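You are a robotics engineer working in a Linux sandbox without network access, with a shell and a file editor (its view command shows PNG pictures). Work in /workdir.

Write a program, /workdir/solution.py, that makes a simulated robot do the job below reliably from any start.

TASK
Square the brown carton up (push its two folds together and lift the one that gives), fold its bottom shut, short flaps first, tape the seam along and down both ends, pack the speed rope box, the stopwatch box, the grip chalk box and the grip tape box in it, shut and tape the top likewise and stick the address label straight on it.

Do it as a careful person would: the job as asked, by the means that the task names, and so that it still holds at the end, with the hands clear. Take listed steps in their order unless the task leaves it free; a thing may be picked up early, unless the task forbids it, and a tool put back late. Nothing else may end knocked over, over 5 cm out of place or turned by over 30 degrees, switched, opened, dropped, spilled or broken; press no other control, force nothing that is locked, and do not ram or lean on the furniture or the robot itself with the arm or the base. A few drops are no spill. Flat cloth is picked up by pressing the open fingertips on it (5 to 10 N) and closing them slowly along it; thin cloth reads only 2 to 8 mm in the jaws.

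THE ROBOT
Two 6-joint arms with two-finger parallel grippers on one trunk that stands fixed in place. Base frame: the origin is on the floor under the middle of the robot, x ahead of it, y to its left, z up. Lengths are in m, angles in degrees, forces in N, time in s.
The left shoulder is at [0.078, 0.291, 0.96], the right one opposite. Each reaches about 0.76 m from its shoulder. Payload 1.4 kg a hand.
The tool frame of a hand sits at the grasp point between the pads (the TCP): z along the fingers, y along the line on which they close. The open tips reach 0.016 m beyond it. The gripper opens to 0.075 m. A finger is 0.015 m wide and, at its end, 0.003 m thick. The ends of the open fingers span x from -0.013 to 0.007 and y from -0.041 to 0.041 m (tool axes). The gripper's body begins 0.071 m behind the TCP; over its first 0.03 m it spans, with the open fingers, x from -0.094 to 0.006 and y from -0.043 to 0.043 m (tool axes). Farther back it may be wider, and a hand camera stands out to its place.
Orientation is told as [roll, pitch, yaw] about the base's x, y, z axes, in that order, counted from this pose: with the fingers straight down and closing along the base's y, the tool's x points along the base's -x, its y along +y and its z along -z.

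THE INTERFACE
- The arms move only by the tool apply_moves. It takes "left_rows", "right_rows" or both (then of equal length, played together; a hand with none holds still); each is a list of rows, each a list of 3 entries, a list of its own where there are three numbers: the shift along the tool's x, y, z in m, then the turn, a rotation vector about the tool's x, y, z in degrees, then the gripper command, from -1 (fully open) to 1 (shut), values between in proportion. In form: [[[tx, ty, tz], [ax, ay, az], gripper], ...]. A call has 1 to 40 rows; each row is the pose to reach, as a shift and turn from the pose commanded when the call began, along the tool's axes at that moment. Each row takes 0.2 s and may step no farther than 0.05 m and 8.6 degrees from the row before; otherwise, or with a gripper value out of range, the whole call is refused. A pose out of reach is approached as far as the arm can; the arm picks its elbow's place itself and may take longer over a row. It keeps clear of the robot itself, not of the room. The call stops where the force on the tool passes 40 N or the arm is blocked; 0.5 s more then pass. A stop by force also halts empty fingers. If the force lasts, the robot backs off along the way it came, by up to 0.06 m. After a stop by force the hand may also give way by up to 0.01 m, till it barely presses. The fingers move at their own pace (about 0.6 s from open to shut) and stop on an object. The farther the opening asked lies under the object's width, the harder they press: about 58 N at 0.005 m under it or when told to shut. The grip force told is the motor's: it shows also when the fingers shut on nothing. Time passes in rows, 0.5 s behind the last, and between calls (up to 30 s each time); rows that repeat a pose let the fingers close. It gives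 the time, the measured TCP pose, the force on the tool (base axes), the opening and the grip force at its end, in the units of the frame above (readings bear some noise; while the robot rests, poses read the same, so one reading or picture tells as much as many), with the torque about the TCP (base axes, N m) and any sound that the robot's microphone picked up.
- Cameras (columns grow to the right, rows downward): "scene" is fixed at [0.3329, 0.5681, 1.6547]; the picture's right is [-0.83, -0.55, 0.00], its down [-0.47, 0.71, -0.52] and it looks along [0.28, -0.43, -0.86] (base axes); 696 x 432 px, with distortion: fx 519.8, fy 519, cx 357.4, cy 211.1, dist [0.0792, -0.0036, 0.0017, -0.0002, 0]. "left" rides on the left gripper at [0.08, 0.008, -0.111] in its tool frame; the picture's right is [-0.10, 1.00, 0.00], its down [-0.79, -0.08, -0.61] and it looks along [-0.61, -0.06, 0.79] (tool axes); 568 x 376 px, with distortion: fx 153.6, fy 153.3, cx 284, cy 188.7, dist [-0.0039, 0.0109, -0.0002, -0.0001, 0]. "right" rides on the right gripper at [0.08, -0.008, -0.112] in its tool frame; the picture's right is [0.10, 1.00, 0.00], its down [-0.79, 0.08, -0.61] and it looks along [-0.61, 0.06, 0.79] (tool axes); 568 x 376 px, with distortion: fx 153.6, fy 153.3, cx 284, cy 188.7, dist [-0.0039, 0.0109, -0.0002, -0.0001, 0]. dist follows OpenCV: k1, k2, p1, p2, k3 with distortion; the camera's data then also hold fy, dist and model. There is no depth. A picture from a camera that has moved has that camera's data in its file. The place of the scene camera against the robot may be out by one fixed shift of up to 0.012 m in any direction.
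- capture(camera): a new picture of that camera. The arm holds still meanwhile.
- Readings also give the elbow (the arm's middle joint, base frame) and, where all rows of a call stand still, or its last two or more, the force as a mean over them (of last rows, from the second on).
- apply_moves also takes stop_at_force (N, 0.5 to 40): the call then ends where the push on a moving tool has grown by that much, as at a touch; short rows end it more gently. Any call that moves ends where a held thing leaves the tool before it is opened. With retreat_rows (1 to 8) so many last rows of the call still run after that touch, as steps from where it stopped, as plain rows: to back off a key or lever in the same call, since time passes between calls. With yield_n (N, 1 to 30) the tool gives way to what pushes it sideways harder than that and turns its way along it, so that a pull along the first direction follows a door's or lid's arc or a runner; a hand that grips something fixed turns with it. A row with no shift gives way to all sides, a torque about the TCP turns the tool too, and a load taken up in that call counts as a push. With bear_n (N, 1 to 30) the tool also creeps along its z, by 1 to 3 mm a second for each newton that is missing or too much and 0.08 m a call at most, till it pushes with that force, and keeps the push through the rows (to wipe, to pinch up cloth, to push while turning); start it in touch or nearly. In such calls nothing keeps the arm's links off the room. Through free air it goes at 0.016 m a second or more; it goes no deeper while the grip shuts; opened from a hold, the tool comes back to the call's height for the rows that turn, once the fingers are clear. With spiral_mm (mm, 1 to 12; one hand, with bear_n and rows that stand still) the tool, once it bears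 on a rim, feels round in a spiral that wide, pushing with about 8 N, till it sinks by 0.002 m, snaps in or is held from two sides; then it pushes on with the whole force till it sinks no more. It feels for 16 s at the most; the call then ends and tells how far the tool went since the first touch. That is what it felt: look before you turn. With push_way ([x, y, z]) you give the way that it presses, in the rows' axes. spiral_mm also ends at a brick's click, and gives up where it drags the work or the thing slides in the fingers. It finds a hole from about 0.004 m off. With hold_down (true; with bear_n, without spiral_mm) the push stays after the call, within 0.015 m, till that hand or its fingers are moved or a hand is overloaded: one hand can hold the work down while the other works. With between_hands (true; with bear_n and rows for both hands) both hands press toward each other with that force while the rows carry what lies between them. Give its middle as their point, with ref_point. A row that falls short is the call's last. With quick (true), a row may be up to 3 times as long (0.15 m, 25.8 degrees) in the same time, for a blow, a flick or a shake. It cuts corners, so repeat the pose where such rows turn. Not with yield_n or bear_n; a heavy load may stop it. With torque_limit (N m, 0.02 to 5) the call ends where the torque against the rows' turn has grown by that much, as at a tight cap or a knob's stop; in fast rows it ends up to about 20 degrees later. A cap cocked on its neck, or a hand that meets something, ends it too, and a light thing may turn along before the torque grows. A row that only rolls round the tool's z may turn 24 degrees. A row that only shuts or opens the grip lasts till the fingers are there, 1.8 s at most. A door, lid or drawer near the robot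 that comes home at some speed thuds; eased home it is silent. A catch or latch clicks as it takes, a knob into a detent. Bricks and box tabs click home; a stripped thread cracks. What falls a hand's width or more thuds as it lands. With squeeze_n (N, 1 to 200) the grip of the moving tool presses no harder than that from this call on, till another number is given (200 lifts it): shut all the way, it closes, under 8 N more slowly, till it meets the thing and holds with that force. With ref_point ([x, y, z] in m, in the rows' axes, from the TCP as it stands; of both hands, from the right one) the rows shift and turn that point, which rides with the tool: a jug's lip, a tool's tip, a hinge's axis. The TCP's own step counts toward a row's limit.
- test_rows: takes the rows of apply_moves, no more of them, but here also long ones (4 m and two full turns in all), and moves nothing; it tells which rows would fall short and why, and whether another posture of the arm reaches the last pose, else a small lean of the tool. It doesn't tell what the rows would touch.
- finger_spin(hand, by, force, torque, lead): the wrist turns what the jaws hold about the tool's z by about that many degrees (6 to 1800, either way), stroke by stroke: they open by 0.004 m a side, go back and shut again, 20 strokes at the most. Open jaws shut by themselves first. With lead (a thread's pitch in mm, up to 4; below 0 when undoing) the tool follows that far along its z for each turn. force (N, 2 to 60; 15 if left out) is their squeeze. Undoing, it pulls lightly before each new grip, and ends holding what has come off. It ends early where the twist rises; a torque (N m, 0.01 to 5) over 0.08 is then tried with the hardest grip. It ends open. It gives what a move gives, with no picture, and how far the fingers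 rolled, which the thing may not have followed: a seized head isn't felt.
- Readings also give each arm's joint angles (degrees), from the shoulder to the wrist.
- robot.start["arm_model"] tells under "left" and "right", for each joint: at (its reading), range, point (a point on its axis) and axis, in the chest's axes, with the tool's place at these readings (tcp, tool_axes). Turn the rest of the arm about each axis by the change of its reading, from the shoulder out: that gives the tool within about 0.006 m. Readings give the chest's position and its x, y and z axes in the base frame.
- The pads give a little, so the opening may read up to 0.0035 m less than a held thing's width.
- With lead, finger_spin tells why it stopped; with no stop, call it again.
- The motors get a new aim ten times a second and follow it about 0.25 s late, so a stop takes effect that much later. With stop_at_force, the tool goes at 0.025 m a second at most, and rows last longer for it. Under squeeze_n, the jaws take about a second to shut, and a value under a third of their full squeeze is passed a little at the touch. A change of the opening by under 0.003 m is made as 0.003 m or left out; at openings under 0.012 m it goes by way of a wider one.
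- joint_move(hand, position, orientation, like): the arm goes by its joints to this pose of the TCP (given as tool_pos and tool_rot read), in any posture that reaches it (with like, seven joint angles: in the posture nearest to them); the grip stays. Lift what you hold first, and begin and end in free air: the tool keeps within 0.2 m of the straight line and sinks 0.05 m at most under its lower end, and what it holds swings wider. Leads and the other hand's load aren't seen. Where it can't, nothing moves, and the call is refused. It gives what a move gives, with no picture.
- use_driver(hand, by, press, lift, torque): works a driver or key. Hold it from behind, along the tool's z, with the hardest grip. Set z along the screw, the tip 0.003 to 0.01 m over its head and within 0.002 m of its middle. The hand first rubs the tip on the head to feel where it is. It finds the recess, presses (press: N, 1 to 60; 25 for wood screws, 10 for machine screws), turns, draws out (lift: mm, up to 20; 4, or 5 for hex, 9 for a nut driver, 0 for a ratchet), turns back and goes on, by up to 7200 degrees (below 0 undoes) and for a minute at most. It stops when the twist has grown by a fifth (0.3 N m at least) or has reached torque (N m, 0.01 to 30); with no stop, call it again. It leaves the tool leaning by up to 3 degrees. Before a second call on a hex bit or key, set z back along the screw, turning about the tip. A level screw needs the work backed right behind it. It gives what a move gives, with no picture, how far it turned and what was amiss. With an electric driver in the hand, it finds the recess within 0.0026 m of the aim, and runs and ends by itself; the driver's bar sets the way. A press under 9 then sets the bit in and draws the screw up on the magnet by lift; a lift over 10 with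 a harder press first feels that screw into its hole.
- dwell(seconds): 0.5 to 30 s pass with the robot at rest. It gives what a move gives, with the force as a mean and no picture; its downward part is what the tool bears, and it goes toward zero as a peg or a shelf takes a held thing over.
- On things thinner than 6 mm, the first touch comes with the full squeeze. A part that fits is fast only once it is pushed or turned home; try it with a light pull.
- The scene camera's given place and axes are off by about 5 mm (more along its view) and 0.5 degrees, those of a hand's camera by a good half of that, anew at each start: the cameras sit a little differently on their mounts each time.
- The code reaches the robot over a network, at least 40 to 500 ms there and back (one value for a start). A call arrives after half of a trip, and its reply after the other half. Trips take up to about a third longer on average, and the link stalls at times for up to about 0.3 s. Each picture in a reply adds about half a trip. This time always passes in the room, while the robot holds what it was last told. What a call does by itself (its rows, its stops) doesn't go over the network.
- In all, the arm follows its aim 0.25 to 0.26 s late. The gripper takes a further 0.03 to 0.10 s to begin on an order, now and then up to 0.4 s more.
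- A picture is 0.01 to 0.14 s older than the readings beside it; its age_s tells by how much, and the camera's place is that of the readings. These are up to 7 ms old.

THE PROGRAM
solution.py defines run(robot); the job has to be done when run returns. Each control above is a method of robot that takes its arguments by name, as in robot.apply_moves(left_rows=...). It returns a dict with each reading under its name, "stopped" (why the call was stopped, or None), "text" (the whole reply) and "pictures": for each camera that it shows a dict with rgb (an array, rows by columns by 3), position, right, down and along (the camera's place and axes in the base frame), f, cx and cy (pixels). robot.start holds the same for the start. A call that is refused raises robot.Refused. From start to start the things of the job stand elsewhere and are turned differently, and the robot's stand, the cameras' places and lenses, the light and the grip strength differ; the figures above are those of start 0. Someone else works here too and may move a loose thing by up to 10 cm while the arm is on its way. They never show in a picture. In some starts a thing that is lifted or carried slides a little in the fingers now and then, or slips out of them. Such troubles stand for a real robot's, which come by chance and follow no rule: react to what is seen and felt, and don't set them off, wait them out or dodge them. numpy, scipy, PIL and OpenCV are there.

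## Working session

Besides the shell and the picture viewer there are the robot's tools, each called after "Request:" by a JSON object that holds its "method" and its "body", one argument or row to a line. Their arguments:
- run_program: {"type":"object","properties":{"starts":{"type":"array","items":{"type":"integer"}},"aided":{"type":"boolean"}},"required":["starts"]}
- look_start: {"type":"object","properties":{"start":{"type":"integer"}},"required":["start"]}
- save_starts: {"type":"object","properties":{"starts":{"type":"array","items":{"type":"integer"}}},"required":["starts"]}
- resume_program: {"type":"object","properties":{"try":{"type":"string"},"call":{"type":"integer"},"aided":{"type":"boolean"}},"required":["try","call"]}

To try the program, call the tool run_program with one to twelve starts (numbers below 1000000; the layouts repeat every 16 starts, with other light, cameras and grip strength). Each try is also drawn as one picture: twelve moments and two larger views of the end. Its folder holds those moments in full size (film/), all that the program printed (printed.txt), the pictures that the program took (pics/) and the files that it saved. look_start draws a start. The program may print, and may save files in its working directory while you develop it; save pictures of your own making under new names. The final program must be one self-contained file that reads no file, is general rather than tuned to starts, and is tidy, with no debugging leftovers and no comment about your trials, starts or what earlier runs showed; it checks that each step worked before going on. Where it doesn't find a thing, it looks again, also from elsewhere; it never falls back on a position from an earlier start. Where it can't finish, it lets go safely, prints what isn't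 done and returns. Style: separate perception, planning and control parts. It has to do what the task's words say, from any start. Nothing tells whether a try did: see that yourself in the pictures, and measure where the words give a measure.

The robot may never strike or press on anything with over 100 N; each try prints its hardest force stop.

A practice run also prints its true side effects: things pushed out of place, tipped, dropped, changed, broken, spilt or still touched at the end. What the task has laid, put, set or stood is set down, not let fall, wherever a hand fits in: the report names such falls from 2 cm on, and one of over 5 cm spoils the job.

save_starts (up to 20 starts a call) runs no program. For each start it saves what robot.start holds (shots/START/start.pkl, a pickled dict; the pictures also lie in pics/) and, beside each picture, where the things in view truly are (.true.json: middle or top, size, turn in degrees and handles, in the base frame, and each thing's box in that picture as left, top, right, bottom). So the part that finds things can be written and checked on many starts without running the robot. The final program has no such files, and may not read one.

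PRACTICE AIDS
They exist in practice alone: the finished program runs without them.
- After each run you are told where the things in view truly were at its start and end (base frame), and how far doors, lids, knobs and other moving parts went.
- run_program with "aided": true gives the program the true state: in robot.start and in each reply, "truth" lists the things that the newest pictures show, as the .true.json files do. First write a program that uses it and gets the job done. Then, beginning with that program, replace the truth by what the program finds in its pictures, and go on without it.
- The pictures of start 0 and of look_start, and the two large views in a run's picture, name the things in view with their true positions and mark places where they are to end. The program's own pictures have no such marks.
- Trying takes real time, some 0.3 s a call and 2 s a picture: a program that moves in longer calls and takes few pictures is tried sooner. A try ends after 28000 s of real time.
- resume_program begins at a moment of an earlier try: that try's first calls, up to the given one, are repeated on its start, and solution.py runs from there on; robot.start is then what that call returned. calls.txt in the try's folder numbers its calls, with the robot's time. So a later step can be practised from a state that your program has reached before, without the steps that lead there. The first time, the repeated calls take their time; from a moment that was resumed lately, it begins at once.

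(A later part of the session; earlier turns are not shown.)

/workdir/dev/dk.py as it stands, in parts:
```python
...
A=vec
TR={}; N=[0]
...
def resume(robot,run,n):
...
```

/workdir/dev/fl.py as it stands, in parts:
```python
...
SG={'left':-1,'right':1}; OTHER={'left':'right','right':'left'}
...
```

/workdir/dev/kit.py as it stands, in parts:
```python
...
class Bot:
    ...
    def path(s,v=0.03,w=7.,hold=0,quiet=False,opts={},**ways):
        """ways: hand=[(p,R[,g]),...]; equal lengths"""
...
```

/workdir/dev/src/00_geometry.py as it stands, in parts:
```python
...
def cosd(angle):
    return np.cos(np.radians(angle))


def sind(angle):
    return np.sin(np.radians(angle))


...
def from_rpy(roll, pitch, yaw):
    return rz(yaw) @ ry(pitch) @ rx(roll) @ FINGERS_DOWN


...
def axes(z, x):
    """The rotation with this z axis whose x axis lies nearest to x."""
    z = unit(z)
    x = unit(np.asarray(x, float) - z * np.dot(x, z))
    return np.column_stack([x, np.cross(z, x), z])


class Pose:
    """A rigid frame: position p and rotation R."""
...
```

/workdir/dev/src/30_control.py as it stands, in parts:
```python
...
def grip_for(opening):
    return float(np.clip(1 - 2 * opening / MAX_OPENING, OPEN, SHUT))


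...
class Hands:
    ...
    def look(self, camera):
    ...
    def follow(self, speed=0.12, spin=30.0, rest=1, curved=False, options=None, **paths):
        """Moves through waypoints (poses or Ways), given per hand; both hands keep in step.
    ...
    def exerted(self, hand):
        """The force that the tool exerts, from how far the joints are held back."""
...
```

```bash
cd /workdir; cat > solution.py <<'E'
import sys; sys.path.insert(0,'/workdir/dev')
from fl import *
def run(robot):
    H=resume(robot,'060',323)
    def here():
        t=TR['C inside']; B=Pose((*t['top'][:2],0.846),rz(t['yaw'])); return B+B.R@A(0.002,0,0)
    def seq(*ws,**k): H.follow(**{h:[w[h][0] for w in ws] for h in HANDS},**k)
    def trial(name,Rf,opening,z,f=9):
        B=here()-0.02*X
        def ways(f,out=0,up=0):
            w={}
            for h in HANDS:
                s=SG[h]; n=-s*B.R[:,1]; R=B.R@Rf(s); pts=np.array([(x,y*(opening/2+0.003),0.016) for x in(-0.006,0.006) for y in(-1,1)]); d=pts@R.T@n; at=pts[d<d.min()+0.004].mean(0)
                w[h]=[Way(Pose(B.at(0,0,z)+(0.076+out)*n-R@at+up*Z,R),grip_for(opening),-f*n,at)]
            return w
        seq(ways(0,0.03,0.03),curved=True); seq(ways(0,0.015),ways(0),speed=0.04); seq(ways(f),rest=2)
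        o=[]
        for up in (0.025,0.025,0):
            seq(ways(f,0,up),speed=0.05,rest=3); H.look('scene'); o.append(TR['C inside']['top'][2])
            if len(o)==1: F=[np.round(H.exerted(h),1).tolist() for h in HANDS]
        print(name,o,F)
        seq(ways(0),ways(0,0.03),speed=0.05); H.look('scene')
    pt=lambda el,hd,roll:(lambda s:axes(A(cosd(el)*cosd(hd),s*cosd(el)*sind(hd),-sind(el)),Z)@rz(s*roll))
    trial('closed square',pt(12,78,0),0,0)
    trial('open square',pt(25,88,0),0.05,0)
    trial('open side 45',lambda s:from_rpy(s*45,-25,0),0.075,0.02)
    trial('closed side 25',lambda s:from_rpy(s*25,-25,0),0,0.025)
E
python3 dev/mock.py
```

```text
~~~~~~~~~~~~~~~~~~~~~^^^
  File "/workdir/solution.py", line 24, in run
    trial('closed square',pt(12,78,0),0,0)
    ~~~~~^^^^^^^^^^^^^^^^^^^^^^^^^^^^^^^^^
  File "/workdir/solution.py", line 16, in trial
    seq(ways(0,0.03,0.03),curved=True); seq(ways(0,0.015),ways(0),speed=0.04); seq(ways(f),rest=2)
    ~~~^^^^^^^^^^^^^^^^^^^^^^^^^^^^^^^
  File "/workdir/solution.py", line 7, in seq
    def seq(*ws,**k): H.follow(**{h:[w[h][0] for w in ws] for h in HANDS},**k)
                      ~~~~~~~~^^^^^^^^^^^^^^^^^^^^^^^^^^^^^^^^^^^^^^^^^^^^^^^^
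  File "/workdir/dev/src/30_control.py", line 145, in follow
    q = self.reach(hand, pose) if way.pose else q_before
        ~~~~~~~~~~^^^^^^^^^^^^
  File "/workdir/dev/src/30_control.py", line 162, in reach
    raise Failed(f"the {hand} hand cannot reach {np.round(pose.p, 3).tolist()}")
sol.Failed: the left hand cannot reach [0.511, 0.047, 0.879]
```

```bash
cd /workdir; sed -i 's/pt(12,78,0)/pt(12,78,-170)/; s/pt(25,88,0)/pt(25,88,-180)/' solution.py; python3 dev/mock.py
```

```text
mock ok, calls 367 clock 665.0
```

Request:
{"method": "resume_program", "body": {
  "try": "060_start9",
  "call": 323,
  "aided": true
}}

```text
start 9: the program ran to its end; ended at 672 s after 44 calls; force stops 0; side effects: none; picture: runs/062_start9/film.png
truly, at the start (base frame, m): brown carton middle [0.385, 0.005, 0.724], turned -90.0 degrees; speed rope box middle [0.447, 0.346, 0.738], turned 101.0 degrees; brown carton inside top [0.343, 0.005, 0.8], turned -90.0 degrees; stopwatch box middle [0.315, 0.2, 0.734], turned 3.0 degrees; grip chalk box middle [0.476, 0.181, 0.738], turned 15.0 degrees; grip tape box middle [0.598, 0.126, 0.737], turned -85.0 degrees; address label middle [0.586, -0.26, 0.795], turned -90.0 degrees; red tape gun middle [0.414, -0.426, 0.749], turned 10.0 degrees; brown carton left bottom flap middle [0.303, 0.03, 0.73], turned to 0.0 degrees (shut 90.0, open 0.0); brown carton left wall middle [0.385, 0.03, 0.73], turned to 2.0 degrees (shut 90.0, open 0.0); brown carton front bottom flap middle [0.299, 0.005, 0.724], turned to 0.0 degrees (shut 90.0, open 0.0); brown carton left top flap middle [0.467, 0.03, 0.73], turned to 0.0 degrees (shut 90.0, open 0.0); brown carton front top flap middle [0.471, 0.005, 0.724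], turned to 0.0 degrees (shut 90.0, open 0.0); brown carton right bottom flap middle [0.303, -0.17, 0.726], turned to -0.0 degrees (shut 90.0, open 0.0); game ball middle [0.305, -0.715, 0.733], turned 90.0 degrees; brown carton right wall middle [0.385, -0.17, 0.726], turned to 2.0 degrees (shut 90.0, open 0.0)
truly, at the end (base frame, m): brown carton middle [0.506, -0.154, 0.846], turned -2.0 degrees; speed rope box middle [0.447, 0.346, 0.738], turned 101.0 degrees; brown carton inside top [0.509, -0.077, 0.888], turned -2.0 degrees; stopwatch box middle [0.315, 0.2, 0.734], turned 3.0 degrees; grip chalk box middle [0.476, 0.181, 0.738], turned 15.0 degrees; grip tape box middle [0.598, 0.126, 0.737], turned -85.0 degrees; address label middle [0.586, -0.26, 0.795], turned -90.0 degrees; brown carton back wall middle [0.518, -0.001, 0.846], turned to 92.6 degrees (shut 90.0, open 0.0); brown carton back bottom flap middle [0.517, -0.039, 0.894], turned to 90.1 degrees (shut 90.0, open 0.0); brown carton front bottom flap middle [0.507, -0.116, 0.894], turned to 90.1 degrees (shut 90.0, open 0.0); brown carton left bottom flap middle [0.448, -0.076, 0.89], turned to 89.8 degrees (shut 90.0, open 0.0); brown carton back top flap middle [0.518, -0.002, 0.76], turned to 1.3 degrees (shut 90.0, open 0.0); brown carton front top flap middle [0.506, -0.154, 0.76], turned to 0.3 degrees (shut 90.0, open 0.0); brown carton left wall middle [0.41, -0.073, 0.846], turned to 87.4 degrees (shut 90.0, open 0.0); brown carton left top flap middle [0.41, -0.073, 0.764], turned to -0.0 degrees (shut 90.0, open 0.0); label feeder middle [0.626, -0.26, 0.757], turned -90.0 degrees
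truly, parts that move: brown carton left bottom flap turns from 90 (shut) to 0 (open) degrees: 0 at the start, 0 to 90 on the way, 89.8 at the end; brown carton left wall turns from 90 (shut) to 0 (open) degrees: 2 at the start, 2 to 87.4 on the way, 87.4 at the end; brown carton front bottom flap turns from 90 (shut) to 0 (open) degrees: 0 at the start, 0 to 90.2 on the way, 90.1 at the end; brown carton left top flap turns from 90 (shut) to 0 (open) degrees: 0 at the start, 0 to 0 on the way, -0 at the end; brown carton front top flap turns from 90 (shut) to 0 (open) degrees: 0 at the start, 0 to 0.3 on the way, 0.3 at the end; brown carton right bottom flap turns from 90 (shut) to 0 (open) degrees: -0 at the start, -0 to -0 on the way, -0 at the end; brown carton right wall turns from 90 (shut) to 0 (open) degrees: 2 at the start, 2 to 2 on the way, 2 at the end; brown carton back wall turns from 90 (shut) to 0 (open) degrees: 92.6 at the start, 92.6 to 92.6 on the way, 92.6 at the end
closed square [0.906, 0.906, 0.889] [[-0.1, -7.5, 1.3], [1.8, 8.1, 0.2]]
open square [0.888, 0.888, 0.889] [[0.3, -7.7, -0.1], [1.0, 7.8, 0.1]]
open side 45 [0.908, 0.908, 0.888] [[0.4, -7.0, 0.1], [1.4, 7.0, -0.7]]
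closed side 25 [0.907, 0.907, 0.889] [[0.2, -7.2, 1.4], [1.3, 7.2, 0.4]]
```

```bash
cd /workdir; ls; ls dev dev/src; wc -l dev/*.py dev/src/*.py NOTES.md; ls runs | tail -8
```

```text
NOTES.md
dev
pics
runs
shots
solution.py
start0
v
dev:
__pycache__
an1.py
an10.py
an11.py
an12.py
an13.py
an14.py
an15.py
an16.py
an17.py
an18.py
an19.py
an2.py
an20.py
an21.py
an22.py
an23.py
an24.py
an25.py
an3.py
an4.py
an5.py
an6.py
an7.py
an8.py
an9.py
cal
dk.py
e1.py
fl.py
hist.py
kin0.py
kit.py
mock.py
p.sh
probeS.pkl
src
t.py

dev/src:
00_geometry.py
10_calibration.py
30_control.py
60_job.py
   27 dev/an1.py
   18 dev/an10.py
   30 dev/an11.py
   19 dev/an12.py
   18 dev/an13.py
   15 dev/an14.py
   35 dev/an15.py
   21 dev/an16.py
   32 dev/an17.py
   19 dev/an18.py
   21 dev/an19.py
   16 dev/an2.py
   31 dev/an20.py
   31 dev/an21.py
   14 dev/an22.py
   12 dev/an23.py
   14 dev/an24.py
   17 dev/an25.py
   68 dev/an3.py
   37 dev/an4.py
   14 dev/an5.py
   18 dev/an6.py
   20 dev/an7.py
   14 dev/an8.py
   25 dev/an9.py
  122 dev/dk.py
   45 dev/e1.py
   91 dev/fl.py
    8 dev/hist.py
   17 dev/kin0.py
  134 dev/kit.py
   31 dev/mock.py
    8 dev/t.py
  243 dev/src/00_geometry.py
   98 dev/src/10_calibration.py
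  181 dev/src/30_control.py
   22 dev/src/60_job.py
   30 NOTES.md
 1616 total
055_start9
056_start9
057_start9
058_start9
059_start9
060_start9
061_start9
062_start9
```

```bash
cd /workdir; cat dev/src/00_geometry.py dev/src/30_control.py
```

```text
import cv2
import numpy as np
from scipy.optimize import least_squares
from scipy.spatial.transform import Rotation

# =====================================================================================
# Geometry: rotations, the arms' kinematics, cameras
# =====================================================================================

HANDS = ("left", "right")
X, Y, Z = np.eye(3)
FINGERS_DOWN = np.diag([-1.0, 1.0, -1.0])


class Failed(Exception):
    """A step that could not be done or confirmed."""


def vec(*values):
    return np.array(values, float)


def unit(v):
    return np.asarray(v, float) / np.linalg.norm(v)


def wrap(angle, period=360.0):
    return (angle + period / 2) % period - period / 2


def cosd(angle):
    return np.cos(np.radians(angle))


def sind(angle):
    return np.sin(np.radians(angle))


def atand(y, x):
    return np.degrees(np.arctan2(y, x))


def rx(a):
    c, s = cosd(a), sind(a)
    return np.array([[1, 0, 0], [0, c, -s], [0, s, c]])


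def ry(a):
    c, s = cosd(a), sind(a)
    return np.array([[c, 0, s], [0, 1, 0], [-s, 0, c]])


def rz(a):
    c, s = cosd(a), sind(a)
    return np.array([[c, -s, 0], [s, c, 0], [0, 0, 1]])


def rotation(rotvec):
    return cv2.Rodrigues(np.radians(np.asarray(rotvec, float)))[0]


def rotvec(R):
    return Rotation.from_matrix(R).as_rotvec(degrees=True)


def from_rpy(roll, pitch, yaw):
    return rz(yaw) @ ry(pitch) @ rx(roll) @ FINGERS_DOWN


def to_rpy(R):
    return Rotation.from_matrix(R @ FINGERS_DOWN).as_euler("xyz", degrees=True)


def axes(z, x):
    """The rotation with this z axis whose x axis lies nearest to x."""
    z = unit(z)
    x = unit(np.asarray(x, float) - z * np.dot(x, z))
    return np.column_stack([x, np.cross(z, x), z])


class Pose:
    """A rigid frame: position p and rotation R."""

    def __init__(self, p, R=np.eye(3)):
        self.p, self.R = np.array(p, float), np.array(R, float)

    def __matmul__(self, other):
        return Pose(self.p + self.R @ other.p, self.R @ other.R)

    def __add__(self, shift):
        return Pose(self.p + shift, self.R)

    def __sub__(self, shift):
        return Pose(self.p - shift, self.R)

    def inverse(self):
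        return Pose(-self.R.T @ self.p, self.R.T)

    def at(self, *point):
        """Local points (one as three numbers, or an array of them) in the outer frame."""
        return self.p + np.asarray(point[0] if len(point) == 1 else point, float) @ self.R.T

    def local(self, points):
        return (np.asarray(points, float) - self.p) @ self.R

    def blend(self, other, t):
        return Pose(self.p + t * (other.p - self.p), self.R @ rotation(t * rotvec(self.R.T @ other.R)))

    def gap(self, other):
        """Distance and angle to another pose."""
        return np.linalg.norm(other.p - self.p), np.linalg.norm(rotvec(self.R.T @ other.R))

    @property
    def yaw(self):
        return atand(self.R[1, 0], self.R[0, 0])


class Arm:
    """Kinematics of one arm, with its calibration. Joint vectors are readings, in degrees."""

    LOW = vec(-148, -88, 17, -88, 2, -118)
    HIGH = vec(173, 118, 175, 88, 178, 118)
    UPPER, FORE, WRIST = 0.264, vec(-0.06, 0, 0.245), 0.074
    TOOL = vec(0.044, 0, 0.1663)
    TRUNK = vec(0.103, 0.267, 0.83)

    def __init__(self, name):
        self.name = name
        self.side = 1 if name == "right" else -1
        self.base = vec(0.06, -0.3 * self.side, 0.96)
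        self.offsets = np.zeros(6)
        self.mount = None

    def chain(self, q):
        """Shoulder, elbow and the two wrist points, and the tool's pose, at these joint angles."""
        s = self.side
        R = rz(s * q[0])
        shoulder = self.base + 0.02 * R[:, 0]
        R = R @ ry(q[1])
        elbow = shoulder + self.UPPER * R[:, 2]
        R = R @ ry(q[2])
        wrist = elbow + R @ self.FORE
        R = R @ ry(q[3])
        cuff = wrist + self.WRIST * R[:, 2]
        R = R @ rx(s * (q[4] - 90)) @ rz(s * q[5])
        return [shoulder, elbow, wrist, cuff], Pose(cuff + R @ self.TOOL, R)

    def solve(self, pose):
        """Joint angles of the elbow-up posture at this pose, or None if it is too far."""
        s = self.side
        w = pose.p - pose.R @ self.TOOL - self.base
        turn = atand(w[1], w[0])
        M = rz(-turn) @ pose.R
        swing = np.degrees(np.arcsin(np.clip(-M[1, 2], -1, 1)))
        pitch = atand(M[0, 2], M[2, 2])
        N = (ry(pitch) @ rx(swing)).T @ M
        r = np.hypot(w[0], w[1]) - 0.02 - self.WRIST * sind(pitch)
        z = w[2] - self.WRIST * cosd(pitch)
        fore = np.linalg.norm(self.FORE)
        c = (r * r + z * z - self.UPPER ** 2 - fore ** 2) / (2 * self.UPPER * fore)
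        if abs(c) > 1:
            return None
        bend = np.degrees(np.arccos(c))
        lift = atand(r, z) - atand(fore * sind(bend), self.UPPER + fore * cosd(bend))
        elbow = bend - atand(self.FORE[0], self.FORE[2])
        return vec(s * turn, lift, elbow, wrap(pitch - lift - elbow), 90 + s * swing, s * atand(N[1, 0], N[0, 0]))

    def jacobian(self, q):
        """Motion of the tool (linear, angular) for a radian of each joint."""
        (shoulder, elbow, wrist, cuff), tool = self.chain(q + self.offsets)
        pitch = rz(self.side * (q[0] + self.offsets[0]))[:, 1]
        swing = np.cross(pitch, unit(cuff - wrist))
        joints = [(self.base, self.side * Z), (shoulder, pitch), (elbow, pitch), (wrist, pitch),
                  (cuff, self.side * swing), (cuff, self.side * tool.R[:, 2])]
        return np.array([np.r_[np.cross(axis, tool.p - point), axis] for point, axis in joints]).T

    def weight(self, q):
        """The torques with which the motors bear the arm itself."""
        (shoulder, elbow, wrist, cuff), tool = self.chain(q + self.offsets)
        masses = [((shoulder + elbow) / 2, 11.8), ((elbow + wrist) / 2, 8.8), ((wrist + cuff) / 2, 4.4), (cuff, 3.4),
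                  (tool.at(-0.035, 0, -0.1), 7.4)]
        wrenches = np.array([force * np.r_[Z, np.cross(point - tool.p, Z)] for point, force in masses])
        return np.r_[0, np.triu(self.jacobian(q).T[1:] @ wrenches.T).sum(1)]

    def nominal(self, q):
        return self.chain(q)[1]

    def tool(self, q):
        """Where the tool truly is at these readings."""
        return self.nominal(q + self.offsets)

    def joints(self, pose):
        """The readings at which the tool truly is at this pose, or None."""
        q = self.solve(pose)
        return None if q is None else q - self.offsets

    def clearance(self, q):
        """About how far the wrist and the hand stay from the trunk."""
        (_, _, wrist, cuff), tool = self.chain(q + self.offsets)
        points = np.array([wrist, cuff, *tool.at([(0.08, 0, -0.125), (-0.06, 0.03, -0.09), (-0.06, -0.03, -0.09)])])
        points[:, 1] = abs(points[:, 1])
        return (np.linalg.norm(np.maximum(points - self.TRUNK, 0), axis=1) - (0.105, 0.096, 0.08, 0.11, 0.11)).min()

    def margin(self, pose):
        """Degrees left to the nearest joint limit (or to the trunk); negative if the pose is out of reach."""
        q = self.joints(pose)
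        return -99.0 if q is None else min((q - self.LOW).min(), (self.HIGH - q).min(), 300 * self.clearance(q))


class View:
    """A picture with its camera."""

    def __init__(self, picture, name, joints=None):
        self.name, self.joints = name, joints
        self.rgb = np.ascontiguousarray(picture["rgb"], np.uint8)
        u, _, v = np.linalg.svd(np.column_stack([picture["right"], picture["down"], picture["along"]]))
        self.pose = Pose(picture["position"], u @ v)
        self.K = np.array([[picture["f"], 0, picture["cx"]], [0, picture.get("fy", picture["f"]), picture["cy"]], [0, 0, 1]])
        self.dist = np.array(picture.get("dist", [0] * 5), float)

    def project(self, points):
        """Pixels of these points; those far off the camera's axis come out far off the picture."""
        c = self.pose.local(points)
        ahead = c[..., 2] > 0.35 * np.linalg.norm(c, axis=-1)
        x, y = np.moveaxis(c[..., :2] / np.where(ahead, c[..., 2], 1.0)[..., None], -1, 0)
        k1, k2, p1, p2, k3 = self.dist
        r = x * x + y * y
        gain = 1 + r * (k1 + r * (k2 + r * k3))
        u = x * gain + 2 * p1 * x * y + p2 * (r + 2 * x * x)
        v = y * gain + p1 * (r + 2 * y * y) + 2 * p2 * x * y
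        pixels = np.stack([u * self.K[0, 0] + self.K[0, 2], v * self.K[1, 1] + self.K[1, 2]], -1)
        return np.where(ahead[..., None], pixels, -1e4)

    def bearings(self, pixels):
        """Unit rays of these pixels in the camera's own frame."""
        points = np.asarray(pixels, float).reshape(-1, 1, 2)
        n = cv2.undistortPointsIter(points, self.K, self.dist, None, None, (3, 40, 1e-7)).reshape(-1, 2)
        rays = np.column_stack([n, np.ones(len(n))])
        return rays / np.linalg.norm(rays, axis=1, keepdims=True)

    def on_level(self, pixels, z):
        rays = self.bearings(pixels) @ self.pose.R.T
        return self.pose.p + rays * ((z - self.pose.p[2]) / rays[:, 2])[:, None]


# =====================================================================================
# Control: motion of the two hands
# =====================================================================================

OPEN, SHUT, MAX_OPENING = -1.0, 1.0, 0.075
TIP = vec(0, 0, 0.016)
FREE = np.zeros(3)


def grip_for(opening):
    return float(np.clip(1 - 2 * opening / MAX_OPENING, OPEN, SHUT))


class Way:
    """A waypoint: the tool's pose, the grip, and the force it is to exert at a point given in its own frame.

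    What is left out stays as it was."""

    def __init__(self, pose=None, grip=None, push=None, at=TIP):
        self.pose, self.grip, self.push, self.at = pose, grip, push, at


class Hands:
    """Moves the hands along paths of true poses, making up for the joints' offsets and friction."""

    FRICTION, LOAD_FRICTION = vec(0.45, 0.33, 0.3, 0.75, 0.7, 0.75), 0.17
    STIFFNESS = np.radians(vec(80, 80, 80, 10, 10, 10))

    def __init__(self, robot):
        self.robot = robot
        self.reading = robot.start
        self.arms = {name: Arm(name) for name in HANDS}
        self.sent = {name: self.read_pose(name) for name in HANDS}
        self.aim = {name: self.joints(name) for name in HANDS}
        self.lead = {name: np.zeros(6) for name in HANDS}
        self.grip = {name: OPEN for name in HANDS}
        self.push = {name: np.zeros(6) for name in HANDS}
        self.load = {name: None for name in HANDS}
        for name, arm in self.arms.items():
            arm.mount = self.sent[name].inverse() @ View(robot.start["pictures"][name], name).pose

    # ---- readings

    def call(self, control, **arguments):
        reply = getattr(self.robot, control)(**arguments)
        if "left_tool_pos" in reply:
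            self.reading = reply
        return reply

    def read_pose(self, hand):
        return Pose(self.reading[hand + "_tool_pos"], from_rpy(*self.reading[hand + "_tool_rot"]))

    def joints(self, hand):
        return np.delete(np.array(self.reading[hand + "_joint angles"], float), 2)

    def pose(self, hand):
        """Where the tool truly is."""
        return self.arms[hand].tool(self.joints(hand))

    def target(self, hand):
        """Where the tool was last told to be."""
        return self.arms[hand].tool(self.aim[hand])

    def opening(self, hand):
        return self.reading[hand + "_width"]

    def look(self, camera):
        view = View(self.call("capture", camera=camera)["pictures"][camera], camera)
        view.hidden = np.zeros(view.rgb.shape[:2], bool)
        if camera in HANDS:
            view.joints = self.joints(camera)
            view.pose = self.pose(camera) @ self.arms[camera].mount
            view.hidden = gripper_mask(view, self.arms[camera], self.opening(camera))
        return view

    # ---- motion

    def strain(self, hand, q, wrench):
        """How far the joints must be told beyond q to exert this wrench and to bear what the hand carries."""
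        arm = self.arms[hand]
        if self.load[hand]:
            weight, centre = self.load[hand]
            wrench = wrench + weight * np.r_[Z, np.cross(arm.tool(q).R @ centre, Z)]
        return arm.jacobian(q).T @ wrench / self.STIFFNESS

    def play(self, tracks, rest=1, **options):
        """Plays tracks of (joints, grip, wrench), one entry a row, for one hand or both together."""
        rows = {}
        for hand, track in tracks.items():
            arm, lead = self.arms[hand], self.lead[hand]
            last = self.aim[hand] + self.strain(hand, self.aim[hand], self.push[hand])
            rows[hand] = []
            for q, grip, wrench in track + track[-1:] * rest:
                strained = q + self.strain(hand, q, wrench)
                friction = self.FRICTION + self.LOAD_FRICTION * abs(arm.weight(q) / self.STIFFNESS + strained - q)
                lead = np.clip(lead + 6 * (strained - last), -friction, friction)
                rows[hand].append((arm.nominal(np.clip(strained + lead, arm.LOW + 0.3, arm.HIGH - 0.3)), grip))
                last = strained
            self.aim[hand], self.lead[hand], self.push[hand] = q, lead, wrench
        steps, last = [], {hand: self.sent[hand] for hand in tracks}
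        for row in zip(*rows.values()):
            gaps = np.array([last[hand].gap(pose) for hand, (pose, _) in zip(tracks, row)])
            parts = int((gaps / (0.048, 8.3)).max()) + 1
            steps += [{hand: (last[hand].blend(pose, k / parts), grip) for hand, (pose, grip) in zip(tracks, row)}
                      for k in range(1, parts + 1)]
            last = {hand: pose for hand, (pose, _) in zip(tracks, row)}
        for begin in range(0, len(steps), 40):
            arguments = {}
            for hand in tracks:
                back = self.sent[hand].inverse()
                moves = [(back @ step[hand][0], step[hand][1]) for step in steps[begin:begin + 40]]
                arguments[hand + "_rows"] = [[move.p.tolist(), rotvec(move.R).tolist(), float(grip)] for move, grip in moves]
                self.sent[hand], self.grip[hand] = steps[begin:begin + 40][-1][hand]
            reply = self.call("apply_moves", **arguments, **options)
            if reply["stopped"] or "out of reach" in reply["text"]:
                for hand in tracks:
                    self.resync(hand)
                return False
        return True

    def resync(self, hand):
        """Makes the commanded pose known again after a call that ended early."""
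        q, pose = self.joints(hand), self.read_pose(hand)
        try:
            self.call("joint_move", hand=hand, position=pose.p.tolist(), orientation=to_rpy(pose.R).tolist(),
                      like=np.insert(q, 2, 0).tolist())
        except self.robot.Refused:
            pass
        self.sent[hand], self.aim[hand], self.lead[hand], self.push[hand] = pose, q, np.zeros(6), np.zeros(6)

    def follow(self, speed=0.12, spin=30.0, rest=1, curved=False, options=None, **paths):
        """Moves through waypoints (poses or Ways), given per hand; both hands keep in step.

        Legs are straight, or with `curved` straight in joint space."""
        tracks = {hand: [] for hand in paths}
        state = {hand: (self.target(hand), self.aim[hand], self.grip[hand], self.push[hand]) for hand in paths}
        for ways in zip(*paths.values()):
            goal, count = {}, 1
            for hand, way in zip(paths, ways):
                way = way if isinstance(way, Way) else Way(way)
                before, q_before, grip, wrench_before = state[hand]
                pose = way.pose or before
                q = self.reach(hand, pose) if way.pose else q_before
                wrench = wrench_before if way.push is None else np.r_[way.push, np.cross(pose.R @ way.at, way.push)]
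                goal[hand] = (pose, q, grip if way.grip is None else way.grip, wrench)
                distance, angle = before.gap(pose)
                seconds = max(distance / speed, angle / spin, abs(q - q_before).max() / (1.5 * spin),
                              np.linalg.norm((wrench - wrench_before)[:3]) / 12)
                count = max(count, int(np.ceil(seconds / 0.2 - 1e-3)))
            for hand in paths:
                (a, qa, _, wa), (b, qb, grip, wb) = state[hand], goal[hand]
                tracks[hand] += [(qa + t * (qb - qa) if curved or a is b else self.reach(hand, a.blend(b, t)),
                                  grip, wa + t * (wb - wa)) for t in np.arange(1, count + 1) / count]
            state = goal
        return self.play(tracks, rest, **(options or {}))

    def reach(self, hand, pose):
        arm = self.arms[hand]
        if arm.margin(pose) < -2:
            raise Failed(f"the {hand} hand cannot reach {np.round(pose.p, 3).tolist()}")
        return arm.joints(pose)

    def move(self, hand, *waypoints, **settings):
        return self.follow(**{hand: waypoints}, **settings)

    def shift(self, hand, by, **settings):
        return self.move(hand, self.target(hand) + by, **settings)

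    def set_grip(self, hand, grip, squeeze=None):
        return self.move(hand, Way(grip=grip), rest=5, options={"squeeze_n": squeeze} if squeeze else None)

    def exerted(self, hand):
        """The force that the tool exerts, from how far the joints are held back."""
        arm, q = self.arms[hand], self.joints(hand)
        torque = self.STIFFNESS * (arm.solve(self.sent[hand]) - q - self.lead[hand] - self.strain(hand, q, np.zeros(6)))
        J = arm.jacobian(q)
        at_tip = J[:3] + np.cross(J[3:].T, arm.tool(q).R @ TIP).T
        weight = 1 / (self.STIFFNESS * self.FRICTION + self.LOAD_FRICTION * abs(arm.weight(q)))
        return np.linalg.lstsq(at_tip.T * weight[:, None], torque * weight, rcond=None)[0]
```

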